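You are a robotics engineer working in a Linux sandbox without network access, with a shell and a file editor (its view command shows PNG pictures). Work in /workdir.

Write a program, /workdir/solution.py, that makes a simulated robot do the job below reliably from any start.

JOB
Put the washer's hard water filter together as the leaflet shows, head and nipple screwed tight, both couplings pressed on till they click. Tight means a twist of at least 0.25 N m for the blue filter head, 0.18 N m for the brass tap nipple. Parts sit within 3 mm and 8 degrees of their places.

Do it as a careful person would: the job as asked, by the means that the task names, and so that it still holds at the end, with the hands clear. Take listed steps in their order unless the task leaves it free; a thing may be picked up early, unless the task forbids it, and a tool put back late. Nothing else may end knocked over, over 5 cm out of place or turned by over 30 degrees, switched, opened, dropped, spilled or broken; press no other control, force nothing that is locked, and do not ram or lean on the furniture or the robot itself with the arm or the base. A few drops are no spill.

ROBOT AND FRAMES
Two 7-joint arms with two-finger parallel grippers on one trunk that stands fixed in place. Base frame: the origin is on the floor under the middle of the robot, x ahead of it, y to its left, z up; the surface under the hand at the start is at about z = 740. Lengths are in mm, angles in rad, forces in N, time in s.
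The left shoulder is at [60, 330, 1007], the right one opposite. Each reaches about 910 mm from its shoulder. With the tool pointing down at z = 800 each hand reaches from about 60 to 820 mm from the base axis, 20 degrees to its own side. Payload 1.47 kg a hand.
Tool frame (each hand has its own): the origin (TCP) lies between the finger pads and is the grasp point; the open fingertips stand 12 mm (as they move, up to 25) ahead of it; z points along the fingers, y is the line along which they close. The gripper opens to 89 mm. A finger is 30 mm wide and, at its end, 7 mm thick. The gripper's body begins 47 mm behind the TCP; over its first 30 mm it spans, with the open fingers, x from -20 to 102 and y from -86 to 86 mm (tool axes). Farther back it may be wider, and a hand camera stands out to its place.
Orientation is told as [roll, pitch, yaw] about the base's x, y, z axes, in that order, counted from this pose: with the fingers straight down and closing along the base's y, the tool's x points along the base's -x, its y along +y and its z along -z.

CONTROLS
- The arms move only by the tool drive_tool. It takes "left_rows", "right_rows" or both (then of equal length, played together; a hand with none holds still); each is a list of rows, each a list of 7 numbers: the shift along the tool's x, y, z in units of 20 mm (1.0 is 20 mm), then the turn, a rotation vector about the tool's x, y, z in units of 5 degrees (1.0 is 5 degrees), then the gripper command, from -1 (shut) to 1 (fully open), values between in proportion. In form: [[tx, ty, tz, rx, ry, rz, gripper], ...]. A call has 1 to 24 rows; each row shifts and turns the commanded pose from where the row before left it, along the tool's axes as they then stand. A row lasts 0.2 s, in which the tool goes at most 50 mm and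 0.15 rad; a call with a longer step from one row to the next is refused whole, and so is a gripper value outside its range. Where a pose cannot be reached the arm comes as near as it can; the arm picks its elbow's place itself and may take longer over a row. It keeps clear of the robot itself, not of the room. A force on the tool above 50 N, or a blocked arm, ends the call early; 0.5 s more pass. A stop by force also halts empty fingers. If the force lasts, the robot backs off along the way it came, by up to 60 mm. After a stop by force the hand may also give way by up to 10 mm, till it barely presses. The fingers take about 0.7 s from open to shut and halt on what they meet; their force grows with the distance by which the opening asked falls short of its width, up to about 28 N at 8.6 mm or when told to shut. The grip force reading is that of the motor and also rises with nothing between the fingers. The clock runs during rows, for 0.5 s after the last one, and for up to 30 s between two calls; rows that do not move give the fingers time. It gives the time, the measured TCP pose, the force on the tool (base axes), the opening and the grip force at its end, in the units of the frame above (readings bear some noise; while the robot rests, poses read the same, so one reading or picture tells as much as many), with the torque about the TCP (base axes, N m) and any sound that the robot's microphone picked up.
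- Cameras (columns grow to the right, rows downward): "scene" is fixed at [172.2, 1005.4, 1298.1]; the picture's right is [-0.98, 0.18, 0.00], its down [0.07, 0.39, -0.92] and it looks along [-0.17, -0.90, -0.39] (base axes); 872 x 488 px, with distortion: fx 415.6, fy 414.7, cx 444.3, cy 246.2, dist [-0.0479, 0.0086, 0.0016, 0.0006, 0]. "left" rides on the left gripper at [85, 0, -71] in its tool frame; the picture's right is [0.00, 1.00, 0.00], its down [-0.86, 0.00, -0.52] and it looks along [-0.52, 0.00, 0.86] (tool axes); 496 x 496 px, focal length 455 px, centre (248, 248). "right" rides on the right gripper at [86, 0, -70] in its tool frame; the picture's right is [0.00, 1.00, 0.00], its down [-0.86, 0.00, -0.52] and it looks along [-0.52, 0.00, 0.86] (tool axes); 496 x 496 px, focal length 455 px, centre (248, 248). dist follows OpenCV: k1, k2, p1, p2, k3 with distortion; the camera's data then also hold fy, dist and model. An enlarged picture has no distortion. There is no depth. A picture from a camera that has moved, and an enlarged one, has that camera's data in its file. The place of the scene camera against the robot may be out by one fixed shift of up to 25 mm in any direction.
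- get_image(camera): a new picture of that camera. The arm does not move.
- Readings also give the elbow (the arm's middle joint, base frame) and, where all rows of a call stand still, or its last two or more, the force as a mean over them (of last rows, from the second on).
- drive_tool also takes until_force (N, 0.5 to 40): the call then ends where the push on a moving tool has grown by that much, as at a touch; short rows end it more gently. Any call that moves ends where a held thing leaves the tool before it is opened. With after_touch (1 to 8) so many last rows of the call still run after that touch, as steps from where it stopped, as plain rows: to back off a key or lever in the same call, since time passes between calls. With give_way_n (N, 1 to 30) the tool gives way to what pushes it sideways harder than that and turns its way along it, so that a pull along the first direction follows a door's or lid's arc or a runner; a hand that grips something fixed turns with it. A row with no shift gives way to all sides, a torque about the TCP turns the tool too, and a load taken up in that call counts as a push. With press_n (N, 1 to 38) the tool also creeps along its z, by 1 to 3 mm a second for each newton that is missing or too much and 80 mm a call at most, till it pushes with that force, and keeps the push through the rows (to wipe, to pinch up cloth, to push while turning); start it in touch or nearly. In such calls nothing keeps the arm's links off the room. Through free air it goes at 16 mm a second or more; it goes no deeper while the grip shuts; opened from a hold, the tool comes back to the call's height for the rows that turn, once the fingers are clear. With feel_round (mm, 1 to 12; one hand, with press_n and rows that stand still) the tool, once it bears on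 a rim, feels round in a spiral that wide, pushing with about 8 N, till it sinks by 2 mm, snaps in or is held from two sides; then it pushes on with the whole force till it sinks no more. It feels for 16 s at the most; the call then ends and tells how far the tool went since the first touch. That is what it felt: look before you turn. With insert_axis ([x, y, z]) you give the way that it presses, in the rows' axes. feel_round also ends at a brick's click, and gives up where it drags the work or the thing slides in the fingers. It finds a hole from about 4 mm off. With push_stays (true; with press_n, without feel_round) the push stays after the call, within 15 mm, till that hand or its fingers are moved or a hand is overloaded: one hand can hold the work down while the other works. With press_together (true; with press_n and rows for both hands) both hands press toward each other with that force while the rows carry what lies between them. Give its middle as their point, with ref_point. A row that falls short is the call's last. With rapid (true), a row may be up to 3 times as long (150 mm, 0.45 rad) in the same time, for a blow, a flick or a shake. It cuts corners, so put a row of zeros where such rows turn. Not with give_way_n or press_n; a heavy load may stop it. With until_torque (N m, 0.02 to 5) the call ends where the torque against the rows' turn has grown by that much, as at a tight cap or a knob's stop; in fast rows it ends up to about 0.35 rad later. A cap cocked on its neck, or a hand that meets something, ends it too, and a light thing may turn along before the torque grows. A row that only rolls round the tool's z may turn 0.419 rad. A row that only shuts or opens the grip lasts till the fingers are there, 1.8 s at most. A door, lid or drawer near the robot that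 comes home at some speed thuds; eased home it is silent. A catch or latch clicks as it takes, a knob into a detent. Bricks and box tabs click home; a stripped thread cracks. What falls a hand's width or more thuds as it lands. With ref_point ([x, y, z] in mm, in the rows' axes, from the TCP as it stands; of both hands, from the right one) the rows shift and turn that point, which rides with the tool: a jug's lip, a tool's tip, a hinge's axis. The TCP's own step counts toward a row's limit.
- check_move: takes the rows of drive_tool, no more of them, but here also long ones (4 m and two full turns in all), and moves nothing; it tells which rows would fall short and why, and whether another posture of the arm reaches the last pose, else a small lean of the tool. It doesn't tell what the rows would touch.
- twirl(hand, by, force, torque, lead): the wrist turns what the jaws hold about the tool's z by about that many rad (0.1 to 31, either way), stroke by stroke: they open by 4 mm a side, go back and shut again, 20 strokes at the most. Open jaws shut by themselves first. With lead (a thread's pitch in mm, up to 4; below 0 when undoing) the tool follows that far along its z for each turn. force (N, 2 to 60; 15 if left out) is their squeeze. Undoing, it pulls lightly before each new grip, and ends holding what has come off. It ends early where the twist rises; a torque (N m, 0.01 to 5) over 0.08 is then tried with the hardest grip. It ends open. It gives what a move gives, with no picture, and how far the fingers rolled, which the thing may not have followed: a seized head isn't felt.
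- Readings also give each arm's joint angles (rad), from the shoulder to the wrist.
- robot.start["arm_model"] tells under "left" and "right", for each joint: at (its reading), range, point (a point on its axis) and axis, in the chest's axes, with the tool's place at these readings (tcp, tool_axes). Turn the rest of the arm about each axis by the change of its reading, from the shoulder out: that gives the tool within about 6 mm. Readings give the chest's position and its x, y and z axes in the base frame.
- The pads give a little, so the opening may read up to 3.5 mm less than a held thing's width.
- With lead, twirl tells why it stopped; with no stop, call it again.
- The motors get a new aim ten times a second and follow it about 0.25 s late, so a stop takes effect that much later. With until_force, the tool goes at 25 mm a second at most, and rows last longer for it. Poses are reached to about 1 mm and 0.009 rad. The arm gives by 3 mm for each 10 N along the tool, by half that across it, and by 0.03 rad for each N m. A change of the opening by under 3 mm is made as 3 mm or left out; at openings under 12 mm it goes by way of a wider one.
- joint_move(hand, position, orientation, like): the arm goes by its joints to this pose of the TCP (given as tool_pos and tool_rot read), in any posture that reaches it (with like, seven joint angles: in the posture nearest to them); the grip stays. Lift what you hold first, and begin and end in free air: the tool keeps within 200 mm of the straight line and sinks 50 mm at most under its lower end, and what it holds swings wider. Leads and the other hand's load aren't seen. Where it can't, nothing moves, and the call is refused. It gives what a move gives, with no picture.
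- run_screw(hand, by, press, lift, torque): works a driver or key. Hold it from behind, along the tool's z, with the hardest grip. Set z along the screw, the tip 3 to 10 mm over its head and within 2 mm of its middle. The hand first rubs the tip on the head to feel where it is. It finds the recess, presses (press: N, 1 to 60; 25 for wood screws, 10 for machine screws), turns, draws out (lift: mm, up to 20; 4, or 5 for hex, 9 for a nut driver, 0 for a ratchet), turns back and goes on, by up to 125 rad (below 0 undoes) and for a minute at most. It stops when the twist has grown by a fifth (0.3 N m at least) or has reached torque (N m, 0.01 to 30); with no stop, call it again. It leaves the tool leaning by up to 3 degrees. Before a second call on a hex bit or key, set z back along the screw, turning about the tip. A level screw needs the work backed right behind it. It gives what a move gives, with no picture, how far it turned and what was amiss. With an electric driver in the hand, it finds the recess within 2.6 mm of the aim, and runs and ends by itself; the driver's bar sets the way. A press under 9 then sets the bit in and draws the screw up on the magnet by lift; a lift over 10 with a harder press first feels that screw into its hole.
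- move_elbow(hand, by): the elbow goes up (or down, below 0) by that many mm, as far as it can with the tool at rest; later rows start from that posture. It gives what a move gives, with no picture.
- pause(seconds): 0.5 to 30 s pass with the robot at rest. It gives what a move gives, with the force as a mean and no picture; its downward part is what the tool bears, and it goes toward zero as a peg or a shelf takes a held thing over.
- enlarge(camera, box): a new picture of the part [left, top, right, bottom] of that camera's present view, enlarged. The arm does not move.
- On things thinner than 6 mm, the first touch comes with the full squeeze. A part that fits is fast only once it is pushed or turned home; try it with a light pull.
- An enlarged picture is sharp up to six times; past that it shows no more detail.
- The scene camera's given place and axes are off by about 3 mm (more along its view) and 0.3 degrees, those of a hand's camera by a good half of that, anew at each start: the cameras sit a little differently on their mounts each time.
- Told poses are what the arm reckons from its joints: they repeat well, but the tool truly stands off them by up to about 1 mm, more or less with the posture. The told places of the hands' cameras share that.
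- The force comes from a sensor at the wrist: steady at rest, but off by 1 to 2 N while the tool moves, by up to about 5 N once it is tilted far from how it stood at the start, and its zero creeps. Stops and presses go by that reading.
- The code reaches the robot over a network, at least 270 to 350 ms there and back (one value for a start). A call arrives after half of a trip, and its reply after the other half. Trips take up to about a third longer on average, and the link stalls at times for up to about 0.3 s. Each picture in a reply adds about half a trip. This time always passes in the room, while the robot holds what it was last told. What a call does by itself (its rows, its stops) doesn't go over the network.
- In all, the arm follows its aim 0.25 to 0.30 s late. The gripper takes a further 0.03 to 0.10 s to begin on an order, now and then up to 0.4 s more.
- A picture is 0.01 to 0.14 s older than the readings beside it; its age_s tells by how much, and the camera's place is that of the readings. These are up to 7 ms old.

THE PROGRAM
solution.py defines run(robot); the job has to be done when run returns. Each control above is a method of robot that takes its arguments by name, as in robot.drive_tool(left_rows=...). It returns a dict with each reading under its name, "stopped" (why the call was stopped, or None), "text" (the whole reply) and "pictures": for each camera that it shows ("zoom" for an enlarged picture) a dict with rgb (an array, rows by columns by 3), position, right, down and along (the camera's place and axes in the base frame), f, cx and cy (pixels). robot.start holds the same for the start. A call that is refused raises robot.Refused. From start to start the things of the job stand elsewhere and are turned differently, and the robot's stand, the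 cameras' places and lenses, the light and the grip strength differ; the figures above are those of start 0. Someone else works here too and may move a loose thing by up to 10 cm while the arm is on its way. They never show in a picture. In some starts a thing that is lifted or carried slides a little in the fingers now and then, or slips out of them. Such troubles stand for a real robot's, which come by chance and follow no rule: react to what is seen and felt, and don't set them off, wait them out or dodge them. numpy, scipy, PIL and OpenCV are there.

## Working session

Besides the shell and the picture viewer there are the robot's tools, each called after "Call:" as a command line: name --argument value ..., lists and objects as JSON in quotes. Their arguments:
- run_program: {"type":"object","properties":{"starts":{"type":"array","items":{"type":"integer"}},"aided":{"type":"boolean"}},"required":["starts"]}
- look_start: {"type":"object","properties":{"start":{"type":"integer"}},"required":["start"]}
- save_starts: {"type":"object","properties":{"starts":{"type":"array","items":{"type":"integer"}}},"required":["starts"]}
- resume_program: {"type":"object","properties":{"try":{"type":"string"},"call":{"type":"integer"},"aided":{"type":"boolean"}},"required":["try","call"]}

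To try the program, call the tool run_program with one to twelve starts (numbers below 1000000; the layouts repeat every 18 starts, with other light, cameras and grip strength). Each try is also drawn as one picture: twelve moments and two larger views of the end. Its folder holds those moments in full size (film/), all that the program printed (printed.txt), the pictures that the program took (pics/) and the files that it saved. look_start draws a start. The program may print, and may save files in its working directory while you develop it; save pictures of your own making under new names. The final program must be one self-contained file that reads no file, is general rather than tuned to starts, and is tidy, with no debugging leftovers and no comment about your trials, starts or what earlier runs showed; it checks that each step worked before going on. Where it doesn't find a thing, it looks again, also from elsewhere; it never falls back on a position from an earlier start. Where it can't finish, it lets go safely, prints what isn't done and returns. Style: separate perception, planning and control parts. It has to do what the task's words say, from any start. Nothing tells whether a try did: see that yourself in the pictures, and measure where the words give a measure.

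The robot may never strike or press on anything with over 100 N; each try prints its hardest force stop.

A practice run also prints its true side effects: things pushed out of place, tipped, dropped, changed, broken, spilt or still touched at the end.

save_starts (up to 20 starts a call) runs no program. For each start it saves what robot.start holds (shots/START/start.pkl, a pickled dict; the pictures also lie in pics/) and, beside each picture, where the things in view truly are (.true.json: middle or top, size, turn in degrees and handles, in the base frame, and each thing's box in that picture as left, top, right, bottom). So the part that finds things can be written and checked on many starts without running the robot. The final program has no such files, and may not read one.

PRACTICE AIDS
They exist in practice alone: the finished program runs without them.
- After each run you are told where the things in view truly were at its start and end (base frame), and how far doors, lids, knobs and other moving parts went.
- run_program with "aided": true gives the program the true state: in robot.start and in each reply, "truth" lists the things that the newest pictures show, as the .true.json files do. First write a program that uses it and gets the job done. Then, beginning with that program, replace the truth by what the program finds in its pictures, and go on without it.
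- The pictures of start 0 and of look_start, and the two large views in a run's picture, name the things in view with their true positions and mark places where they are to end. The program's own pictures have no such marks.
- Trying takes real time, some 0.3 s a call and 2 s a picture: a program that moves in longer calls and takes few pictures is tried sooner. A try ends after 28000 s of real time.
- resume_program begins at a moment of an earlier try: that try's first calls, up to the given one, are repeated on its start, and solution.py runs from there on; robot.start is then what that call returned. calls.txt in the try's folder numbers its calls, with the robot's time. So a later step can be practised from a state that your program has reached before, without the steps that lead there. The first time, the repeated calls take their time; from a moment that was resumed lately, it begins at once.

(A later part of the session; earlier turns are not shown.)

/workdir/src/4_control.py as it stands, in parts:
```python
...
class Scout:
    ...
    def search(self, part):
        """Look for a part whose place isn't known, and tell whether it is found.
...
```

Call:
run_program --starts '[0,1,2,4,6,8,10,12,14,16]' --aided true

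```text
start 0: the program ran to its end; ended at 465 s after 218 calls; force stops 0; side effects: none; picture: runs/061_start0/film.png
truly, at the start (base frame, mm): clear filter bowl middle [519.0, -184.0, 791.0], turned 158.0 degrees; steel strainer middle [378.0, -144.0, 746.0], turned 96.0 degrees; white pleated cartridge middle [436.0, -304.0, 758.0], turned -18.0 degrees; green divider middle [726.0, 39.0, 746.0], turned 151.0 degrees; orange descaler cartridge middle [394.0, 40.0, 753.0], turned -152.0 degrees; black sealing ring middle [543.0, -73.0, 755.0], turned -83.0 degrees; red screen washer middle [549.0, -495.0, 747.0], turned 160.0 degrees; blue filter head middle [634.0, -202.0, 755.0], turned -14.0 degrees; brass tap nipple middle [356.0, -380.0, 754.0], turned 145.0 degrees; yellow hose coupling middle [373.0, -299.0, 752.0], turned -140.0 degrees; grey hose coupling middle [439.0, -394.0, 752.0], turned -134.0 degrees; wooden ring rest middle [543.0, -73.0, 746.0], turned -83.0 degrees; white guide roller middle [590.0, 320.0, 748.0], turned -90.0 degrees
truly, at the end (base frame, mm): clear filter bowl middle [503.0, 80.0, 791.0], turned 77.0 degrees; steel strainer middle [378.0, -144.0, 746.0], turned 96.0 degrees; white pleated cartridge middle [436.0, -304.0, 758.0], turned -18.0 degrees; green divider middle [726.0, 39.0, 746.0], turned 151.0 degrees; orange descaler cartridge middle [394.0, 40.0, 753.0], turned -152.0 degrees; black sealing ring middle [515.0, -57.0, 749.0], turned -68.0 degrees; red screen washer middle [486.0, -176.0, 746.0], turned 79.0 degrees; blue filter head middle [634.0, -202.0, 755.0], turned -14.0 degrees; grey hose coupling middle [439.0, -394.0, 752.0], turned -134.0 degrees; wooden ring rest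 middle [545.0, -71.0, 746.0], turned -81.0 degrees; leaflet middle [828.0, -282.0, 873.0], turned -99.0 degrees
Trying again: the filter bowl has slipped.
DROP screen washer call 76
  GOT IT
DROP screen washer call 114
Trying again: the fingers missed the screen washer.
  FAILED too many tries

start 1: the program ran to its end; ended at 247 s after 134 calls; force stops 0; side effects: none; picture: runs/061_start1/film.png
truly, at the start (base frame, mm): clear filter bowl middle [410.0, -29.0, 791.0], turned 119.0 degrees; steel strainer middle [657.0, -140.0, 746.0], turned -144.0 degrees; white pleated cartridge middle [466.0, 210.0, 758.0], turned -83.0 degrees; green divider middle [405.0, -309.0, 746.0], turned -61.0 degrees; orange descaler cartridge middle [448.0, 105.0, 753.0], turned 14.0 degrees; black sealing ring middle [554.0, 54.0, 755.0], turned -90.0 degrees; red screen washer middle [561.0, -92.0, 747.0], turned -81.0 degrees; blue filter head middle [521.0, -156.0, 755.0], turned -173.0 degrees; brass tap nipple middle [390.0, -167.0, 754.0], turned -122.0 degrees; yellow hose coupling middle [489.0, -326.0, 752.0], turned -106.0 degrees; grey hose coupling middle [615.0, -241.0, 752.0], turned -144.0 degrees; wooden ring rest middle [554.0, 54.0, 746.0], turned -90.0 degrees
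truly, at the end (base frame, mm): clear filter bowl middle [446.0, -21.0, 791.0], turned 75.0 degrees; steel strainer middle [657.0, -140.0, 746.0], turned -144.0 degrees; white pleated cartridge middle [466.0, 210.0, 758.0], turned -83.0 degrees; green divider middle [405.0, -309.0, 746.0], turned -61.0 degrees; orange descaler cartridge middle [448.0, 105.0, 753.0], turned 14.0 degrees; black sealing ring middle [554.0, 54.0, 755.0], turned -90.0 degrees; red screen washer middle [470.0, -342.0, 747.0], turned 27.0 degrees; blue filter head middle [521.0, -156.0, 755.0], turned -173.0 degrees; brass tap nipple middle [390.0, -167.0, 754.0], turned -122.0 degrees; yellow hose coupling middle [492.0, -326.0, 752.0], turned -53.0 degrees; grey hose coupling middle [615.0, -241.0, 752.0], turned -144.0 degrees
DROP screen washer call 60
  GOT IT
DROP screen washer call 100
Trying again: no way to handle the screen washer.
Trying again: no way to handle the screen washer.
Trying again: no way to handle the screen washer.
Trying again: no way to handle the screen washer.
Trying again: no way to handle the screen washer.
Trying again: no way to handle the screen washer.
  FAILED too many tries

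start 2: the program ran to its end; ended at 358 s after 157 calls; force stops 0; side effects: none; picture: runs/061_start2/film.png
truly, at the start (base frame, mm): clear filter bowl middle [487.0, -245.0, 791.0], turned -97.0 degrees; steel strainer middle [621.0, -31.0, 746.0], turned 12.0 degrees; white pleated cartridge middle [395.0, 6.0, 758.0], turned 134.0 degrees; green divider middle [518.0, 36.0, 746.0], turned 99.0 degrees; orange descaler cartridge middle [634.0, 185.0, 753.0], turned 106.0 degrees; black sealing ring middle [610.0, 77.0, 755.0], turned -82.0 degrees; red screen washer middle [549.0, -69.0, 747.0], turned -42.0 degrees; blue filter head middle [678.0, -250.0, 755.0], turned -15.0 degrees; brass tap nipple middle [679.0, -73.0, 754.0], turned 85.0 degrees; yellow hose coupling middle [501.0, -346.0, 752.0], turned 24.0 degrees; grey hose coupling middle [394.0, -89.0, 752.0], turned 152.0 degrees; wooden ring rest middle [610.0, 77.0, 746.0], turned -82.0 degrees; white guide roller middle [640.0, 420.0, 748.0], turned -90.0 degrees
truly, at the end (base frame, mm): clear filter bowl middle [506.0, -137.0, 791.0], turned 80.0 degrees; steel strainer middle [621.0, -31.0, 746.0], turned 12.0 degrees; white pleated cartridge middle [395.0, 6.0, 758.0], turned 134.0 degrees; green divider middle [518.0, 36.0, 746.0], turned 99.0 degrees; orange descaler cartridge middle [634.0, 185.0, 753.0], turned 106.0 degrees; black sealing ring middle [610.0, 77.0, 755.0], turned -82.0 degrees; red screen washer middle [501.0, 140.0, 747.0], turned -7.0 degrees; blue filter head middle [678.0, -250.0, 755.0], turned -15.0 degrees; brass tap nipple middle [679.0, -73.0, 754.0], turned 85.0 degrees; yellow hose coupling middle [499.0, -337.0, 752.0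], turned 88.0 degrees; grey hose coupling middle [394.0, -89.0, 752.0], turned 152.0 degrees; wooden ring rest middle [610.0, 77.0, 746.0], turned -82.0 degrees; white guide roller middle [640.0, 420.0, 748.0], turned -90.0 degrees; white guide roller middle [640.0, 470.0, 748.0], turned -90.0 degrees; black spacer middle [695.0, 465.0, 749.0], turned -90.0 degrees; wing nut middle [752.0, 435.0, 750.0], turned -75.0 degrees
DROP screen washer call 58
  GOT IT
DROP screen washer call 87
  GOT IT
DROP screen washer call 106
Trying again: no way to handle the screen washer.
Trying again: no way to handle the screen washer.
Trying again: the filter bowl has slipped.
  GOT IT

start 4: the program ran to its end; ended at 413 s after 200 calls; force stops 0; side effects: none; picture: runs/061_start4/film.png
truly, at the start (base frame, mm): clear filter bowl middle [603.0, -294.0, 791.0], turned -89.0 degrees; steel strainer middle [609.0, -168.0, 746.0], turned 10.0 degrees; white pleated cartridge middle [487.0, -291.0, 758.0], turned -59.0 degrees; green divider middle [670.0, -219.0, 746.0], turned -1.0 degrees; orange descaler cartridge middle [504.0, -207.0, 753.0], turned 176.0 degrees; black sealing ring middle [652.0, -2.0, 755.0], turned -69.0 degrees; red screen washer middle [693.0, -492.0, 747.0], turned 164.0 degrees; blue filter head middle [510.0, -437.0, 755.0], turned 42.0 degrees; brass tap nipple middle [755.0, -292.0, 754.0], turned -52.0 degrees; yellow hose coupling middle [476.0, -42.0, 752.0], turned 95.0 degrees; grey hose coupling middle [517.0, -141.0, 752.0], turned -164.0 degrees; wooden ring rest middle [652.0, -2.0, 746.0], turned -69.0 degrees
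truly, at the end (base frame, mm): clear filter bowl middle [586.0, -81.0, 791.0], turned 75.0 degrees; steel strainer middle [609.0, -168.0, 746.0], turned 10.0 degrees; white pleated cartridge middle [487.0, -291.0, 758.0], turned -59.0 degrees; orange descaler cartridge middle [504.0, -207.0, 753.0], turned 176.0 degrees; black sealing ring middle [652.0, -2.0, 755.0], turned -69.0 degrees; red screen washer middle [593.0, 183.0, 746.0], turned -103.0 degrees; blue filter head middle [510.0, -437.0, 755.0], turned 42.0 degrees; brass tap nipple middle [755.0, -292.0, 754.0], turned -52.0 degrees; yellow hose coupling middle [476.0, -42.0, 752.0], turned 95.0 degrees; grey hose coupling middle [517.0, -141.0, 752.0], turned -164.0 degrees; wooden ring rest middle [652.0, -2.0, 746.0], turned -69.0 degrees; white guide roller middle [740.0, 320.0, 748.0], turned -90.0 degrees; white guide roller middle [740.0, 370.0, 748.0], turned -90.0 degrees; black spacer middle [795.0, 365.0, 749.0], turned -90.0 degrees; white guide roller middle [740.0, 420.0, 748.0], turned -90.0 degrees; wing nut middle [852.0, 335.0, 750.0], turned -75.0 degrees
DROP screen washer call 68
  GOT IT
NO DROP screen washer
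DROP screen washer call 85
Trying again: no way to handle the screen washer.
Trying again: no way to handle the screen washer.
  FAILED too many tries

start 6: the program ran to its end; ended at 367 s after 170 calls; force stops 0; side effects: none; picture: runs/061_start6/film.png
truly, at the start (base frame, mm): clear filter bowl middle [630.0, -109.0, 791.0], turned -92.0 degrees; steel strainer middle [452.0, -100.0, 746.0], turned 119.0 degrees; white pleated cartridge middle [676.0, -233.0, 758.0], turned -46.0 degrees; green divider middle [581.0, 12.0, 746.0], turned -169.0 degrees; orange descaler cartridge middle [466.0, -175.0, 753.0], turned -162.0 degrees; black sealing ring middle [700.0, 13.0, 755.0], turned -91.0 degrees; red screen washer middle [508.0, -76.0, 747.0], turned -164.0 degrees; blue filter head middle [661.0, -382.0, 755.0], turned -74.0 degrees; brass tap nipple middle [543.0, -197.0, 754.0], turned -12.0 degrees; yellow hose coupling middle [708.0, -163.0, 752.0], turned 178.0 degrees; grey hose coupling middle [454.0, -358.0, 752.0], turned 86.0 degrees; wooden ring rest middle [700.0, 13.0, 746.0], turned -91.0 degrees
truly, at the end (base frame, mm): clear filter bowl middle [484.0, 60.0, 791.0], turned 75.0 degrees; steel strainer middle [452.0, -100.0, 746.0], turned 119.0 degrees; green divider middle [581.0, 12.0, 746.0], turned -169.0 degrees; orange descaler cartridge middle [466.0, -175.0, 753.0], turned -162.0 degrees; black sealing ring middle [700.0, 13.0, 755.0], turned -91.0 degrees; red screen washer middle [604.0, 177.0, 746.0], turned 68.0 degrees; brass tap nipple middle [543.0, -197.0, 754.0], turned -12.0 degrees; grey hose coupling middle [454.0, -358.0, 752.0], turned 86.0 degrees; wooden ring rest middle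 [700.0, 13.0, 746.0], turned -91.0 degrees; white guide roller middle [690.0, 370.0, 748.0], turned -90.0 degrees; white guide roller middle [690.0, 420.0, 748.0], turned -90.0 degrees; black spacer middle [745.0, 415.0, 749.0], turned -90.0 degrees; wing nut middle [802.0, 385.0, 750.0], turned -75.0 degrees; white guide roller middle [690.0, 470.0, 748.0], turned -90.0 degrees; black spacer middle [745.0, 470.0, 749.0], turned -90.0 degrees; wing nut middle [802.0, 460.0, 750.0], turned -90.0 degrees
DROP screen washer call 63
Trying again: no way to handle the screen washer.
Trying again: the fingers missed the screen washer.
  FAILED too many tries

start 8: the program ran to its end; ended at 501 s after 240 calls; force stops 0; side effects: none; picture: runs/061_start8/film.png
truly, at the start (base frame, mm): clear filter bowl middle [521.0, -108.0, 791.0], turned -37.0 degrees; steel strainer middle [558.0, 8.0, 746.0], turned 129.0 degrees; white pleated cartridge middle [495.0, 92.0, 758.0], turned 153.0 degrees; green divider middle [734.0, -261.0, 746.0], turned -144.0 degrees; orange descaler cartridge middle [668.0, -148.0, 753.0], turned 153.0 degrees; black sealing ring middle [622.0, 102.0, 755.0], turned -98.0 degrees; red screen washer middle [744.0, -356.0, 747.0], turned -15.0 degrees; blue filter head middle [631.0, -274.0, 755.0], turned 87.0 degrees; brass tap nipple middle [756.0, -174.0, 754.0], turned -119.0 degrees; yellow hose coupling middle [738.0, -93.0, 752.0], turned 1.0 degrees; grey hose coupling middle [505.0, -295.0, 752.0], turned -115.0 degrees; wooden ring rest middle [622.0, 102.0, 746.0], turned -98.0 degrees
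truly, at the end (base frame, mm): clear filter bowl middle [466.0, 179.0, 791.0], turned 75.0 degrees; steel strainer middle [558.0, 8.0, 746.0], turned 129.0 degrees; white pleated cartridge middle [495.0, 92.0, 758.0], turned 153.0 degrees; green divider middle [734.0, -261.0, 746.0], turned -144.0 degrees; orange descaler cartridge middle [668.0, -148.0, 753.0], turned 153.0 degrees; black sealing ring middle [622.0, 102.0, 755.0], turned -98.0 degrees; red screen washer middle [560.0, -160.0, 747.0], turned 176.0 degrees; blue filter head middle [631.0, -274.0, 755.0], turned 87.0 degrees; brass tap nipple middle [756.0, -174.0, 754.0], turned -119.0 degrees; yellow hose coupling middle [738.0, -93.0, 752.0], turned 1.0 degrees; grey hose coupling middle [505.0, -295.0, 752.0], turned -115.0 degrees; wooden ring rest middle [622.0, 102.0, 746.0], turned -98.0 degrees; leaflet middle [923.0, -110.0, 873.0], turned -88.0 degrees
DROP screen washer call 67
  GOT IT
DROP screen washer call 84
  GOT IT
DROP screen washer call 153
Trying again: no way to handle the screen washer.
Trying again: no way to handle the screen washer.
  GOT IT

start 10: the program ran to its end; ended at 326 s after 159 calls; force stops 0; side effects: none; picture: runs/061_start10/film.png
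truly, at the start (base frame, mm): clear filter bowl middle [637.0, 179.0, 791.0], turned 166.0 degrees; steel strainer middle [435.0, 157.0, 746.0], turned -30.0 degrees; white pleated cartridge middle [536.0, -108.0, 758.0], turned 129.0 degrees; green divider middle [412.0, -23.0, 746.0], turned 111.0 degrees; orange descaler cartridge middle [494.0, -12.0, 753.0], turned 57.0 degrees; black sealing ring middle [635.0, -16.0, 755.0], turned -104.0 degrees; red screen washer middle [463.0, 73.0, 747.0], turned -126.0 degrees; blue filter head middle [623.0, -174.0, 755.0], turned -144.0 degrees; brass tap nipple middle [459.0, -261.0, 754.0], turned 17.0 degrees; yellow hose coupling middle [588.0, -357.0, 752.0], turned -156.0 degrees; grey hose coupling middle [575.0, -436.0, 752.0], turned -103.0 degrees; wooden ring rest middle [635.0, -16.0, 746.0], turned -104.0 degrees
truly, at the end (base frame, mm): clear filter bowl middle [444.0, -121.0, 791.0], turned 74.0 degrees; steel strainer middle [435.0, 157.0, 746.0], turned -30.0 degrees; white pleated cartridge middle [536.0, -108.0, 758.0], turned 129.0 degrees; green divider middle [412.0, -23.0, 746.0], turned 111.0 degrees; orange descaler cartridge middle [494.0, -12.0, 753.0], turned 57.0 degrees; black sealing ring middle [635.0, -16.0, 755.0], turned -104.0 degrees; red screen washer middle [541.0, 100.0, 747.0], turned 115.0 degrees; blue filter head middle [623.0, -174.0, 755.0], turned -144.0 degrees; brass tap nipple middle [459.0, -261.0, 754.0], turned 17.0 degrees; yellow hose coupling middle [588.0, -357.0, 752.0], turned -156.0 degrees; grey hose coupling middle [575.0, -436.0, 752.0], turned -103.0 degrees; wooden ring rest middle [635.0, -16.0, 746.0], turned -104.0 degrees; white guide roller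 middle [640.0, 420.0, 748.0], turned -90.0 degrees; leaflet middle [841.0, -114.0, 873.0], turned -82.0 degrees; white guide roller middle [640.0, 470.0, 748.0], turned -90.0 degrees; wing nut middle [752.0, 435.0, 750.0], turned -75.0 degrees
DROP screen washer call 62
  GOT IT
DROP screen washer call 102
  GOT IT
DROP screen washer call 119
  GOT IT

start 12: the program ran to its end; ended at 395 s after 210 calls; force stops 0; side effects: none; picture: runs/061_start12/film.png
truly, at the start (base frame, mm): clear filter bowl middle [508.0, -300.0, 791.0], turned 99.0 degrees; steel strainer middle [556.0, 55.0, 746.0], turned -25.0 degrees; white pleated cartridge middle [455.0, 23.0, 758.0], turned 173.0 degrees; green divider middle [439.0, -47.0, 746.0], turned -24.0 degrees; orange descaler cartridge middle [659.0, -246.0, 753.0], turned 178.0 degrees; black sealing ring middle [558.0, -87.0, 755.0], turned -94.0 degrees; red screen washer middle [376.0, -409.0, 747.0], turned -71.0 degrees; blue filter head middle [488.0, -448.0, 755.0], turned -47.0 degrees; brass tap nipple middle [609.0, -510.0, 754.0], turned 134.0 degrees; yellow hose coupling middle [519.0, -174.0, 752.0], turned 111.0 degrees; grey hose coupling middle [433.0, -114.0, 752.0], turned -65.0 degrees; wooden ring rest middle [558.0, -87.0, 746.0], turned -94.0 degrees; leaflet middle [810.0, -171.0, 873.0], turned -90.0 degrees
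truly, at the end (base frame, mm): clear filter bowl middle [445.0, 160.0, 791.0], turned 74.0 degrees; steel strainer middle [556.0, 55.0, 746.0], turned -25.0 degrees; white pleated cartridge middle [455.0, 23.0, 758.0], turned 173.0 degrees; green divider middle [440.0, -42.0, 746.0], turned -31.0 degrees; orange descaler cartridge middle [659.0, -246.0, 753.0], turned 178.0 degrees; black sealing ring middle [558.0, -87.0, 755.0], turned -94.0 degrees; red screen washer middle [621.0, 180.0, 747.0], turned 140.0 degrees; blue filter head middle [488.0, -448.0, 755.0], turned -47.0 degrees; brass tap nipple middle [609.0, -510.0, 754.0], turned 134.0 degrees; yellow hose coupling middle [519.0, -174.0, 752.0], turned 111.0 degrees; grey hose coupling middle [433.0, -114.0, 752.0], turned -65.0 degrees; white guide roller middle [640.0, 320.0, 748.0], turned -90.0 degrees; white guide roller middle [640.0, 370.0, 748.0], turned -90.0 degrees; black spacer middle [695.0, 365.0, 749.0], turned -90.0 degrees; wing nut middle [752.0, 335.0, 750.0], turned -75.0 degrees; white guide roller middle [640.0, 420.0, 748.0], turned -90.0 degrees
DROP screen washer call 62
Trying again: no way to handle the screen washer.
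Trying again: no way to handle the screen washer.
  GOT IT
DROP screen washer call 131
  GOT IT
DROP screen washer call 169
  GOT IT

start 14: the program ran to its end; ended at 408 s after 196 calls; force stops 0; side effects: none; picture: runs/061_start14/film.png
truly, at the start (base frame, mm): clear filter bowl middle [363.0, -96.0, 791.0], turned -15.0 degrees; steel strainer middle [439.0, -242.0, 746.0], turned -74.0 degrees; white pleated cartridge middle [355.0, -5.0, 758.0], turned 7.0 degrees; green divider middle [508.0, -163.0, 746.0], turned -20.0 degrees; orange descaler cartridge middle [482.0, -54.0, 753.0], turned -169.0 degrees; black sealing ring middle [630.0, 86.0, 755.0], turned -117.0 degrees; red screen washer middle [581.0, -204.0, 747.0], turned -148.0 degrees; blue filter head middle [627.0, -280.0, 755.0], turned -86.0 degrees; brass tap nipple middle [608.0, -106.0, 754.0], turned -15.0 degrees; yellow hose coupling middle [335.0, -396.0, 752.0], turned -118.0 degrees; grey hose coupling middle [370.0, -199.0, 752.0], turned 150.0 degrees; wooden ring rest middle [630.0, 86.0, 746.0], turned -117.0 degrees; white guide roller middle [590.0, 420.0, 748.0], turned -90.0 degrees; leaflet middle [811.0, -72.0, 873.0], turned -94.0 degrees
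truly, at the end (base frame, mm): clear filter bowl middle [445.0, 100.0, 791.0], turned 75.0 degrees; steel strainer middle [439.0, -242.0, 746.0], turned -74.0 degrees; white pleated cartridge middle [355.0, -5.0, 758.0], turned 7.0 degrees; green divider middle [508.0, -163.0, 746.0], turned -20.0 degrees; orange descaler cartridge middle [482.0, -54.0, 753.0], turned -169.0 degrees; black sealing ring middle [630.0, 86.0, 755.0], turned -117.0 degrees; red screen washer middle [521.0, -320.0, 747.0], turned -120.0 degrees; blue filter head middle [627.0, -280.0, 755.0], turned -86.0 degrees; brass tap nipple middle [608.0, -106.0, 754.0], turned -15.0 degrees; yellow hose coupling middle [335.0, -396.0, 752.0], turned -118.0 degrees; grey hose coupling middle [370.0, -199.0, 752.0], turned 150.0 degrees; leaflet middle [811.0, -72.0, 873.0], turned -94.0 degrees; wooden ring rest middle [630.0, 86.0, 746.0], turned -117.0 degrees
DROP screen washer call 70
Trying again: the screen washer is not where it was.
  GOT IT
DROP screen washer call 109
  GOT IT
DROP screen washer call 139
  GOT IT

start 16: the program ran to its end; ended at 547 s after 259 calls; force stops 0; side effects: none; picture: runs/061_start16/film.png
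truly, at the start (base frame, mm): clear filter bowl middle [569.0, -373.0, 791.0], turned -110.0 degrees; steel strainer middle [373.0, -199.0, 746.0], turned 130.0 degrees; white pleated cartridge middle [378.0, 74.0, 758.0], turned -22.0 degrees; green divider middle [295.0, -79.0, 746.0], turned -161.0 degrees; orange descaler cartridge middle [486.0, -158.0, 753.0], turned -66.0 degrees; black sealing ring middle [480.0, 33.0, 755.0], turned -94.0 degrees; red screen washer middle [356.0, -317.0, 747.0], turned -84.0 degrees; blue filter head middle [421.0, -69.0, 755.0], turned 68.0 degrees; brass tap nipple middle [282.0, -387.0, 754.0], turned -13.0 degrees; yellow hose coupling middle [440.0, -272.0, 752.0], turned -65.0 degrees; grey hose coupling middle [528.0, -52.0, 752.0], turned -144.0 degrees; wooden ring rest middle [480.0, 33.0, 746.0], turned -94.0 degrees
truly, at the end (base frame, mm): clear filter bowl middle [585.0, 59.0, 791.0], turned 75.0 degrees; steel strainer middle [373.0, -199.0, 746.0], turned 130.0 degrees; white pleated cartridge middle [378.0, 74.0, 758.0], turned -22.0 degrees; green divider middle [295.0, -79.0, 746.0], turned -161.0 degrees; orange descaler cartridge middle [486.0, -158.0, 753.0], turned -66.0 degrees; black sealing ring middle [480.0, 33.0, 755.0], turned -94.0 degrees; red screen washer middle [417.0, 177.0, 746.0], turned -18.0 degrees; blue filter head middle [421.0, -69.0, 755.0], turned 68.0 degrees; brass tap nipple middle [282.0, -387.0, 754.0], turned -13.0 degrees; yellow hose coupling middle [440.0, -272.0, 752.0], turned -65.0 degrees; grey hose coupling middle [528.0, -52.0, 752.0], turned -144.0 degrees; wooden ring rest middle [480.0, 33.0, 746.0], turned -94.0 degrees; white guide roller middle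 [540.0, 420.0, 748.0], turned -90.0 degrees; white guide roller middle [540.0, 470.0, 748.0], turned -90.0 degrees; black spacer middle [595.0, 465.0, 749.0], turned -90.0 degrees; white guide roller middle [540.0, 520.0, 748.0], turned -90.0 degrees
DROP screen washer call 61
  GOT IT
DROP screen washer call 82
  GOT IT
DROP screen washer call 121
Trying again: no way to handle the screen washer.
Trying again: no way to handle the screen washer.
  FAILED too many tries
```

```bash
cd /workdir; for s in 0 4 6 16; do echo == $s; awk '/DROPPED/{n=NR} {a[NR]=$0} END{for(i=n;i<=NR;i++)print a[i]}' runs/061_start$s/log.txt | grep -E "washer" | cut -c1-175 | head -26; done
```

```text
== 0
 117  251.6 DROPPED screen washer
 122  260.8   identify p41 screen washer m0.76 at [ 534.6 -157.5  747.2] tilt 113.9 h-25 moved [-0.1 -0.9 -0. ] err [ 6.6 -3.5  1.2] true tilt 159
 122  260.8 TAKE right screen washer cost 6.6
 125  269.1   recheck p42 screen washer m0.74 at [ 525.8 -154.4  747. ] tilt 0.0 h0 moved [-8.8  3.2 -0.2] err [-2.2 -0.4  1. ] true tilt 159
 125  269.1 TAKE left screen washer cost 1.4
 130  283.1   recheck p43 screen washer m0.73 at [ 524.1 -160.   747.2] tilt 116.5 h-124 moved [-1.7 -5.7  0.2] err [-3.9 -6.   1.2] true tilt 159
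 130  283.1 MAKE_ROOM screen washer
 130  283.1 TAKE right screen washer cost 6.5
 134  294.7   recheck p44 screen washer m0.82 at [ 531.5 -152.3  747.2] tilt 118.8 h49 moved [ 7.5  7.7 -0. ] err [3.5 1.7 1.2] true tilt 159
 134  294.7 TAKE right screen washer cost 5.9
 136  299.8   recheck p45 screen washer m0.77 at [ 525.1 -157.7  743.3] tilt 158.9 h63 moved [-6.4 -5.3 -3.9] err [-2.9 -3.7 -2.7] true tilt 159
 136  299.8 TAKE left screen washer cost 2.8
 141  312.3   recheck p46 screen washer m0.88 at [ 528.8 -150.5  737.8] tilt 161.3 h63 moved [ 3.7  7.2 -5.5] err [ 0.8  3.5 -8.2] true tilt 159
 145  322.6 SET_DOWN left screen washer@[ 480.  -180.   747.4] t159 h0 
 149  332.5 TAKE left screen washer cost 0.4
 152  339.1   recheck p47 screen washer m0.56 at [ 476.2 -178.1  747.2] tilt 114.9 h170 moved [17.8  1.9  0.2] err [-8.8 -2.1  1.2] true tilt 159
 152  339.1 MAKE_ROOM screen washer
 152  339.1 TAKE left screen washer cost 7.3
 157  348.4   recheck p48 screen washer m0.79 at [ 486.4 -181.7  747.2] tilt 115.6 h-34 moved [10.3 -3.6 -0. ] err [ 1.4 -5.7  1.2] true tilt 159
 157  348.4 TAKE right screen washer cost 4.0
 161  359.4   recheck p49 screen washer m0.74 at [ 483.3 -176.4  747. ] tilt 0.0 h-0 moved [-3.1  5.4 -0.2] err [-1.7 -0.4  1. ] true tilt 159
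 161  359.4 TAKE left screen washer cost 0.4
 166  370.6   recheck p50 screen washer m0.65 at [ 480.4 -180.3  747. ] tilt 0.0 h0 moved [-3.  -3.9 -0. ] err [-4.6 -4.3  1. ] true tilt 159
 169  377.8 TROUBLE Trouble the fingers missed the screen washer
 171  382.1 MAKE_ROOM screen washer
 171  382.1 TAKE left screen washer cost 0.4
== 4
  88  194.3 DROPPED screen washer
  92  202.8   identify p29 screen washer m0.68 at [497.4 -12.  747.2] tilt 115.4 h7 moved [ 0.5 -0.7 -0. ] err [7.4 0.  1.2] true tilt 159
 108  233.9   identify p38 screen washer m0.67 at [495.5  -7.1 747.2] tilt 116.5 h48 moved [ 1.7 -1.6 -0. ] err [5.5 4.9 1.2] true tilt 159
 108  233.9 MAKE_ROOM screen washer
 124  266.4   identify p47 screen washer m0.68 at [495.2  -6.8 747.2] tilt 116.1 h55 moved [ 0.2 -0.7 -0. ] err [5.2 5.2 1.2] true tilt 159
 147  318.1 TAKE left screen washer cost 15.2
 151  325.5   recheck p54 screen washer m0.82 at [489.3 -19.  747.2] tilt 113.9 h-108 moved [ -5.9 -12.2  -0. ] err [-0.7 -7.   1.2] true tilt 159
 155  336.0 SET_DOWN left screen washer@[600.  180.  747.1] t116 h0 
 159  345.5 TAKE left screen washer cost 2.9
 162  348.6   recheck p55 screen washer m0.82 at [587.6 178.6 747.2] tilt 116.6 h-159 moved [-12.4  -1.4   0.1] err [-5.4 -4.4  1.2] true tilt 159
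 162  348.6 TAKE left screen washer cost 4.8
 164  353.7   recheck p56 screen washer m0.80 at [598.1 179.8 747.2] tilt 116.7 h-3 moved [10.4  1.1 -0. ] err [ 5.1 -3.2  1.2] true tilt 159
 164  353.7 TAKE left screen washer cost 2.9
 166  358.4   recheck p57 screen washer m0.82 at [588.  178.5 747.2] tilt 117.7 h-161 moved [-10.   -1.3   0. ] err [-5.  -4.5  1.2] true tilt 159
 166  358.4 MAKE_ROOM screen washer
 166  358.4 TAKE left screen washer cost 5.0
 168  364.1   recheck p58 screen washer m0.78 at [598.  179.9 747.2] tilt 116.4 h-3 moved [10.   1.4 -0. ] err [ 5.  -3.1  1.2] true tilt 159
 168  364.1 TAKE left screen washer cost 2.9
 170  368.8   recheck p59 screen washer m0.82 at [587.9 178.3 747.2] tilt 117.8 h-157 moved [-10.2  -1.6   0. ] err [-5.1 -4.7  1.2] true tilt 159
 170  368.8 TAKE left screen washer cost 4.7
 172  374.0   recheck p60 screen washer m0.80 at [598.5 180.1 747.2] tilt 117.4 h0 moved [10.6  1.8 -0. ] err [ 5.5 -2.9  1.2] true tilt 159
 172  374.0 MAKE_ROOM screen washer
 172  374.0 TAKE left screen washer cost 2.9
 174  378.6   recheck p61 screen washer m0.82 at [588.  178.  747.2] tilt 117.1 h-158 moved [-10.5  -2.1  -0. ] err [-5.  -5.   1.2] true tilt 159
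 174  378.6 TAKE left screen washer cost 4.7
 176  383.8   recheck p62 screen washer m0.79 at [598.2 179.9 747.2] tilt 117.3 h-2 moved [10.3  1.9  0. ] err [ 5.2 -3.1  1.2] true tilt 159
== 6
  66  147.5 DROPPED screen washer
  72  156.8   identify p32 screen washer m0.75 at [ 634.6 -240.9  747.2] tilt 118.2 h-33 moved [ 0.6 -0.2 -0. ] err [ 4.6 -5.9  1.2] true tilt 159
  75  162.9   identify p34 screen washer m0.77 at [ 634.1 -240.4  747.2] tilt 119.6 h-25 moved [ 0.2  0.2 -0. ] err [ 4.1 -5.4  1.2] true tilt 159
  84  180.6 TAKE right screen washer cost 13.7
  87  189.5   recheck p40 screen washer m0.79 at [ 634.7 -238.1  747.2] tilt 120.9 h-24 moved [ 0.5  2.2 -0. ] err [ 4.7 -3.1  1.2] true tilt 159
  92  198.6   fit_in_hand p41 screen washer m0.51 at [ 635.8 -238.6  774.8] tilt 119.5 h-23 moved [ 0.8 -0.4  0. ] err [ 3.8 -4.6 -0.2] true tilt 152
  92  198.6 SET_DOWN right screen washer@[ 600. -100.  747.] t120 h-60 
  96  208.4 TAKE right screen washer cost 3.8
  99  212.5   recheck p42 screen washer m0.74 at [596.1 -92.9 747. ] tilt 0.0 h-0 moved [-3.9  7.1  0. ] err [-2.9  0.1  1. ] true tilt 159
  99  212.5 MAKE_ROOM screen washer
  99  212.5 TAKE right screen washer cost 0.4
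 102  219.4   recheck p43 screen washer m0.68 at [593.6 -94.  747.2] tilt 115.4 h-177 moved [-2.6 -1.1  0.2] err [-5.4 -1.   1.2] true tilt 159
 102  219.4 TAKE left screen washer cost 4.4
 107  233.5   recheck p44 screen washer m0.81 at [601.8 -93.3 747.2] tilt 118.7 h3 moved [ 8.2  0.6 -0. ] err [ 2.8 -0.3  1.2] true tilt 159
 107  233.5 TAKE left screen washer cost 4.7
 109  241.2   recheck p45 screen washer m0.84 at [603.4 -92.7 747.2] tilt 121.0 h3 moved [1.6 0.6 0. ] err [4.4 0.3 1.2] true tilt 159
 114  250.1   fit_in_hand p46 screen washer m0.71 at [604.4 -92.1 775. ] tilt 118.9 h4 moved [1.2 0.1 0. ] err [ 5.4 -0.1  0. ] true tilt 158
 114  250.1 SET_DOWN left screen washer@[600.  180.  746.9] t119 h90 
 118  261.6 TAKE left screen washer cost 3.3
 122  267.0   recheck p47 screen washer m0.71 at [592.7 167.4 747.2] tilt 114.7 h-89 moved [ -7.3 -12.6   0.3] err [-1.3 -4.6  1.2] true tilt 159
 122  267.0 MAKE_ROOM screen washer
 122  267.0 TAKE left screen washer cost 3.2
 125  276.5   recheck p48 screen washer m0.74 at [593.1 173.7 747. ] tilt 0.0 h-0 moved [ 0.4  6.4 -0.2] err [-0.9  1.7  1. ] true tilt 159
 125  276.5 TAKE left screen washer cost 0.4
 128  282.9   recheck p49 screen washer m0.70 at [588.4 171.9 747. ] tilt 0.0 h-0 moved [-4.7 -1.9 -0. ] err [-5.6 -0.1  1. ] true tilt 159
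 131  290.9 TROUBLE Trouble the fingers missed the screen washer
== 16
 124  256.4 DROPPED screen washer
 130  266.7   identify p39 screen washer m0.83 at [330.4 251.3 747.2] tilt 113.6 h39 moved [-0.2 -0.5 -0. ] err [0.4 3.3 0.2] true tilt 116
 133  271.6   identify p41 screen washer m0.83 at [330.8 251.2 747.2] tilt 111.3 h39 moved [ 0.1  0.1 -0. ] err [0.8 3.2 0.2] true tilt 116
 133  271.6 MAKE_ROOM screen washer
 135  271.6   identify p43 screen washer m0.82 at [330.4 251.5 747.2] tilt 111.9 h42 moved [-0.   0.2 -0. ] err [0.4 3.5 0.2] true tilt 116
 158  322.8 TAKE left screen washer cost 3.7
 161  328.0   recheck p50 screen washer m0.76 at [330.8 250.3 747.2] tilt 111.3 h41 moved [ 0.4 -1.2 -0. ] err [0.8 2.3 0.2] true tilt 116
 166  336.4   fit_in_hand p51 screen washer m0.58 at [330.4 251.6 776.1] tilt 112.0 h41 moved [0. 0. 1.] err [0.4 1.6 1.1] true tilt 117
 166  336.4 SET_DOWN left screen washer@[440. 180. 752.] t48 h-120 
 171  347.9 TAKE right screen washer cost 1.0
 175  356.7   recheck p52 screen washer m0.76 at [438.1 171.4 747.2] tilt 113.8 h-141 moved [ -6.1 -15.9   0.2] err [-1.9  0.4  0.2] true tilt 116
 175  356.7 TAKE left screen washer cost 5.4
 178  367.6   recheck p53 screen washer m0.75 at [438.6 171.5 747.2] tilt 113.5 h-127 moved [ 0.5  0.1 -0. ] err [-1.4  0.5  0.2] true tilt 116
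 178  367.6 TAKE left screen washer cost 4.0
 180  369.7   recheck p54 screen washer m0.77 at [438.6 171.4 747.2] tilt 113.4 h-127 moved [-0.  -0.1 -0. ] err [-1.4  0.4  0.2] true tilt 116
 185  378.0   fit_in_hand p55 screen washer m0.64 at [437.6 172.  775.4] tilt 113.4 h-127 moved [0. 0. 0.] err [-1.4  0.   0.4] true tilt 117
 185  378.0 SET_DOWN left screen washer@[440. 180. 752.] t48 h-150 
 190  388.6 TAKE right screen washer cost 0.8
 193  396.5   recheck p56 screen washer m0.90 at [427.2 172.4 744.3] tilt 165.3 h-63 moved [-20.1 -11.8  -2.7] err [-1.8  0.4 -1.7] true tilt 159
 193  396.5 MAKE_ROOM screen washer
 193  396.5 TAKE right screen washer cost 1.5
 196  403.1   recheck p57 screen washer m0.90 at [429.3 170.1 743.1] tilt 158.9 h-64 moved [ 2.1 -2.3 -1.2] err [ 0.3 -1.9 -2.9] true tilt 159
 200  413.6 SET_DOWN right screen washer@[420.  180.  747.4] t165 h0 
 204  423.4 TAKE right screen washer cost 0.6
 207  428.6   recheck p58 screen washer m0.89 at [419.  174.2 745.4] tilt 148.7 h-143 moved [20.2 -5.8 -1.6] err [-2.  -1.8 -0.6] true tilt 159
 207  428.6 TAKE right screen washer cost 1.6
```

```bash
cd /workdir; for s in 0 1 2 4 6 8 10 12 14 16; do python3 - $s <<'E'
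import sys,re
L=open(f'/workdir/runs/061_start{sys.argv[1]}/log.txt').read().split('\n')
for i,l in enumerate(L):
    if re.search(r'SET_DOWN .*washer.* t4\d',l):
        g=[x for x in L[i-6:i] if 'rows1 g9' in x]
        print('==',sys.argv[1],l[5:80],'| grasp',re.search(r'\] h\S+ l\d+',g[-1]).group(0), g[-1].split(' o ')[1], L[i-1].split('err')[-1])
        for x in L[i+1:i+6]:
            if 'f3.5' in x: print('    ',x[14:150])
        for x in L[i+1:i+25]:
            if 'recheck' in x and 'washer' in x: print('    ->',x[14:170]); break
E
done
```

```text
== 8  221.3 SET_DOWN right screen washer@[660. -20. 752.] t48 h-30  | grasp ] h80 l45 18.9   [-0.3 -1.2 -0. ] true tilt 116
       R rows13 g9 f3.5 [642.6, -9.3, 769.1] h150 l22 F [1.1, -0.8, 0.5] T [0.09, 0.14, 0.01] o 18.9 stopped in row 8 (
    -> recheck p30 screen washer m0.86 at [667.6 -25.3 747.2] tilt 115.5 h-33 moved [15.  -9.5  0.2] err [-0.4 -0.3  0.2] true tilt 116
== 8  301.8 SET_DOWN left screen washer@[540.  180.  751.8] t42 h150  | grasp ] h-119 l55 18.9   [ 1.6  1.1 -0.5] true tilt 116
       L rows13 g9 f3.5 [557.1, 170.2, 769.1] h-30 l19 F [-0.1, 0.0, 0.3] T [0.0, -0.03, -0.01] o 18.9 stopped in row 6 (
    -> recheck p40 screen washer m0.82 at [547.3 175.3 747. ] tilt 0.0 h0 moved [ 1.1 -1.1 -0. ] err [ 0.3  0.3 -0. ] true tilt 0
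== 8  461.6 SET_DOWN right screen washer@[ 560.  -160.   751.8] t42 h-60  | grasp ] h-81 l45 18.9   [-1.   0.7 -0. ] true tilt 116
       R rows13 g9 f3.5 [548.8, -141.0, 769.3] h120 l26 F [1.3, -0.5, 0.0] T [0.06, 0.17, -0.05] o 18.9 stopped in row 5 (
    -> recheck p55 screen washer m0.85 at [ 552.4 -151.   747. ] tilt 0.0 h-0 moved [-4.   2.7 -0. ] err [-0.6 -0.  -0. ] true tilt 0
== 12  243.7 SET_DOWN left screen washer@[620.  180.  751.8] t42 h90  | grasp ] h60 l45 18.7   [-1.  -0.8  0.1] true tilt 116
       L rows13 g9 f3.5 [620.6, 157.8, 769.3] h-90 l27 F [-0.4, 0.3, 0.1] T [-0.03, -0.05, -0.03] o 18.7 stopped in row 5 (
    -> recheck p43 screen washer m0.84 at [621.  169.4 747. ] tilt 0.0 h0 moved [ 1.  -3.4 -0. ] err [-1.   0.4 -0. ] true tilt 0
== 12  308.5 SET_DOWN right screen washer@[ 540.  -300.   751.8] t42 h120  | grasp ] h-19 l45 18.7   [-1.  -0.5  0. ] true tilt 116
       R rows13 g9 f3.5 [550.7, -318.5, 769.3] h-60 l29 F [0.0, -0.3, 0.2] T [0.03, 0.01, 0.0] o 18.4 stopped in row 5 (
    -> recheck p48 screen washer m0.81 at [ 548.9 -305.7  747. ] tilt 0.0 h0 moved [ 5.3  0.6 -0. ] err [-0.1  0.3 -0. ] true tilt 0
== 14  178.1 SET_DOWN right screen washer@[ 520.  -320.   751.8] t42 h-90  | grasp ] h58 l45 18.8   [ -1.4  -2.8 -28.4] true tilt 116
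       R rows13 g9 f3.5 [520.5, -270.6, 769.3] h90 l28 F [0.2, -0.5, 0.3] T [0.06, 0.01, -0.01] o 18.8 stopped in row 10 
    -> recheck p32 screen washer m0.47 at [ 525.  -294.6  746.9] tilt 136.5 h-62 moved [ 5.  18.2 -0.1] err [  4.  -11.6  -0.1] true tilt 0
== 14  270.2 SET_DOWN right screen washer@[ 520.  -320.   751.8] t42 h-90  | grasp ] h-84 l45 18.8   [-1.   0.4 -0.8] true tilt 116
       R rows13 g9 f3.5 [519.9, -298.6, 769.3] h90 l27 F [0.2, -0.3, 0.4] T [0.02, 0.06, -0.03] o 18.8 stopped in row 5 (
    -> recheck p40 screen washer m0.79 at [ 521.5 -309.5  747. ] tilt 0.0 h0 moved [ 1.5  3.3 -0. ] err [-1.5 -0.5 -0. ] true tilt 0
== 14  370.3 SET_DOWN right screen washer@[ 520.  -320.   751.8] t42 h-90  | grasp ] h-89 l45 18.8   [-1.2  0.4  0.1] true tilt 116
       R rows13 g9 f3.5 [519.9, -297.9, 769.1] h90 l26 F [0.6, 0.0, 0.4] T [-0.01, 0.09, -0.04] o 18.8 stopped in row 5 (
    -> recheck p47 screen washer m0.79 at [ 518.5 -308.4  747. ] tilt 0.0 h0 moved [-1.5  4.4 -0. ] err [-1.5 -0.4 -0. ] true tilt 0
== 16  204.4 SET_DOWN right screen washer@[ 580.  -320.   751.8] t42 h-120  | grasp ] h-108 l45 18.8 hardest press of base, trunk or arm so far: 70 N | stops so far: 2  [ 0.2  1.5 -1.1] true tilt 116
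       R rows13 g9 f3.5 [590.6, -302.1, 769.4] h60 l25 F [-0.4, 0.5, 0.5] T [-0.03, -0.07, 0.04] o 18.8 hardest press of base, trunk or arm s
    -> recheck p37 screen washer m0.83 at [ 587.6 -310.9  747. ] tilt 0.0 h-0 moved [ 4.   2.9 -0. ] err [-0.4 -0.9 -0. ] true tilt 0
== 16  336.4 SET_DOWN left screen washer@[440. 180. 752.] t48 h-120  | grasp ] h41 l35 18.8 hardest press of base, trunk or arm so far: 70 N | stops so far: 2  [0.4 1.6 1.1] true tilt 117
       L rows13 g9 f3.5 [451.7, 199.4, 768.8] h-120 l29 F [-0.2, -0.3, 0.7] T [0.04, -0.05, 0.0] o 18.8 hardest press of base, trunk or arm s
    -> recheck p52 screen washer m0.76 at [438.1 171.4 747.2] tilt 113.8 h-141 moved [ -6.1 -15.9   0.2] err [-1.9  0.4  0.2] true tilt 116
== 16  378.0 SET_DOWN left screen washer@[440. 180. 752.] t48 h-150  | grasp ] h53 l35 18.8 hardest press of base, trunk or arm so far: 70 N | stops so far: 2  [-1.4  0.   0.4] true tilt 117
       L rows13 g9 f3.5 [459.4, 191.6, 768.8] h30 l31 F [-0.3, -0.4, 0.7] T [0.05, -0.02, -0.02] o 18.8 hardest press of base, trunk or arm s
    -> recheck p56 screen washer m0.90 at [427.2 172.4 744.3] tilt 165.3 h-63 moved [-20.1 -11.8  -2.7] err [-1.8  0.4 -1.7] true tilt 159
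```

```bash
cd /workdir; grep -n -m1 -B8 -A3 "hardest press" runs/061_start16/log.txt | cut -c1-260; grep -l "hardest press" runs/0[45]*/log.txt runs/06*/log.txt; cat runs/061_start16/printed.txt
```

```text
77-  73  148.7     R rows1 g29 [460.3, -370.7, 830.5] h90 l0 F [-0.4, 0.3, 0.0] T [-0.05, -0.05, 0.01] o 29.6 
78-  74  152.6     R rows10 g29 f5 [459.7, -370.2, 770.9] h90 l0 F [-0.5, 0.0, -0.1] T [0.01, -0.07, 0.01] o 29.6 
79-  75  154.4     R rows1 g5 [460.9, -370.4, 770.1] h90 l0 F [-0.3, 0.3, -0.2] T [-0.05, -0.04, 0.0] o 11.2 
80-  76  155.8     R rows3 g5 [460.6, -370.1, 798.6] h90 l0 F [-0.5, 0.1, -0.1] T [-0.01, -0.07, 0.0] o 11.2 
81-  77  157.8     R joint [460.5, -370.0, 875.0] h90 l0 dq0.00 F [0.0, 0.4, -0.2] T [-0.04, 0.01, 0.0] o 11.2 
82-  77  157.8 REFUSED joint_move right [303.7 -53.4 857.3] [ 13.5  68.1 178. ] [ 1.4  0.1  0.   2.6 -1.3  1.3  2.6] it found no way there; nothing moved
83-  78  161.1     R joint [430.1, -199.8, 1059.9] h17 l0 dq0.02 F [-0.2, 0.1, -0.3] T [0.0, -0.03, 0.0] o 11.2 
84-  79  163.1     R joint [402.4, -178.0, 988.1] h2 l13 dq2.06 F [-0.6, 0.2, 0.1] T [-0.02, -0.07, 0.0] o 11.2 the right forearm leant on something, up to 26 N | stops so far: 1 | stopped (right hand): the arm was blocked (forearm on something outside); the c
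85:  80  165.5     R joint [404.1, -184.2, 978.4] h5 l12 dq2.38 F [-0.4, 0.3, -0.6] T [-0.02, -0.08, 0.0] o 11.2 the right forearm leant on something, up to 71 N | hardest press of base, trunk or arm so far: 70 N | stops so far: 2 | stopped (right hand): the a
86-  81  170.8     R joint [611.0, -369.9, 858.0] h163 l67 dq0.02 F [-0.5, 0.7, -0.1] T [-0.06, -0.02, 0.1] o 11.2 hardest press of base, trunk or arm so far: 70 N | stops so far: 2
87-  82  173.2     R rows8 g5 [611.1, -369.6, 788.8] h163 l67 F [-0.3, 0.7, 0.3] T [-0.02, -0.02, 0.09] o 11.2 hardest press of base, trunk or arm so far: 70 N | stops so far: 2
88-  83  174.5     R rows1 g27 [610.9, -369.5, 788.5] h163 l66 F [-0.5, 0.7, 0.1] T [-0.03, -0.02, 0.1] o 27.2 hardest press of base, trunk or arm so far: 70 N | stops so far: 2
runs/061_start16/log.txt
DROP screen washer call 61
  GOT IT
DROP screen washer call 82
  GOT IT
DROP screen washer call 121
Trying again: no way to handle the screen washer.
Trying again: no way to handle the screen washer.
  FAILED too many tries
```

```bash
cd /workdir; awk '/DROPPED/{n=NR} {a[NR]=$0} END{for(i=n-8;i<=NR;i++)print a[i]}' runs/061_start1/log.txt | cut -c1-175 | head -22; python3 dev/show.py 061_start6 32 40 42 44 -s 300 -c 4 -n
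```

```text
  97  195.9 REFUSED joint_move left [ 501.3 -252.2 1050. ] [-53.1  53.2 120. ] [ 1.2  0.6  0.   1.4 -1.4  1.1  1.3] it found no way there; nothing moved
  98  200.9     L joint [429.5, -316.3, 924.4] h-31 l66 dq0.07 F [0.0, 0.3, 0.1] T [0.0, 0.03, -0.02] o 10.7 
  99  202.2     L joint [429.1, -316.8, 846.5] h-30 l66 dq0.00 F [0.0, 0.5, -0.3] T [-0.05, -0.01, -0.04] o 10.7 
 100  204.7     L rows8 g5 [429.5, -316.7, 776.0] h-30 l66 F [-0.2, 0.4, 0.1] T [-0.01, 0.01, -0.01] o 10.7 
 101  206.3     L rows1 g27 [429.7, -316.3, 775.8] h-30 l66 F [0.1, 0.4, -0.2] T [-0.03, -0.01, -0.04] o 26.7 
 101  206.3 MAKE_SAFE
 102  207.5     L rows1 g0 [429.7, -316.3, 775.8] h-30 l66 F [-0.1, 0.4, -0.2] T [-0.04, -0.02, -0.03] o 0.0 
 103  210.6     L rows6 g0 f15 [390.2, -284.5, 798.1] h-30 l66 F [-0.3, 0.2, 0.0] T [-0.01, -0.01, 0.01] o 0.0 
 103  210.6 DROPPED screen washer
 104  214.9     L joint [429.9, 200.1, 1059.9] h-31 l0 dq0.02 F [0.0, 0.2, 0.4] T [-0.03, -0.01, -0.01] o 0.0 
 105  217.6     L joint [259.6, 530.0, 1080.2] h-50 l0 dq0.05 F [0.1, 0.3, 0.3] T [-0.04, 0.01, 0.0] o 0.0 
 106  220.1     R joint [364.9, -299.3, 1030.7] h165 l11 dq0.01 F [-0.5, -0.1, 0.4] T [0.0, -0.08, 0.0] o 88.7 
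 108  220.1   identify p35 screen washer m0.83 at [ 469.4 -338.6  747.2] tilt 114.1 h-9 moved [ 0.2 -0.1 -0. ] err [-0.6  3.4  0.2] true tilt 116
 108  220.1 MAKE_SAFE
 109  231.2     R joint [404.6, -356.2, 1030.8] h-165 l11 dq0.01 F [-0.3, 0.1, 0.3] T [0.0, -0.06, 0.01] o 88.7 
 111  231.2   identify p37 screen washer m0.80 at [ 469.1 -340.5  747.2] tilt 113.1 h-27 moved [-0.2 -0.  -0. ] err [-0.9  1.5  0.2] true tilt 116
 111  231.2 MAKE_SAFE
 111  231.2 MAKE_ROOM screen washer
 113  231.2   identify p39 screen washer m0.80 at [ 469.3 -340.4  747.2] tilt 112.6 h-27 moved [ 0.2  0.2 -0. ] err [-0.7  1.6  0.2] true tilt 116
 113  231.2 MAKE_SAFE
 115  231.2   identify p41 screen washer m0.81 at [ 469.4 -340.4  747.2] tilt 112.6 h-25 moved [ 0.2  0.2 -0. ] err [-0.6  1.6  0.2] true tilt 116
 115  231.2 MAKE_SAFE
```

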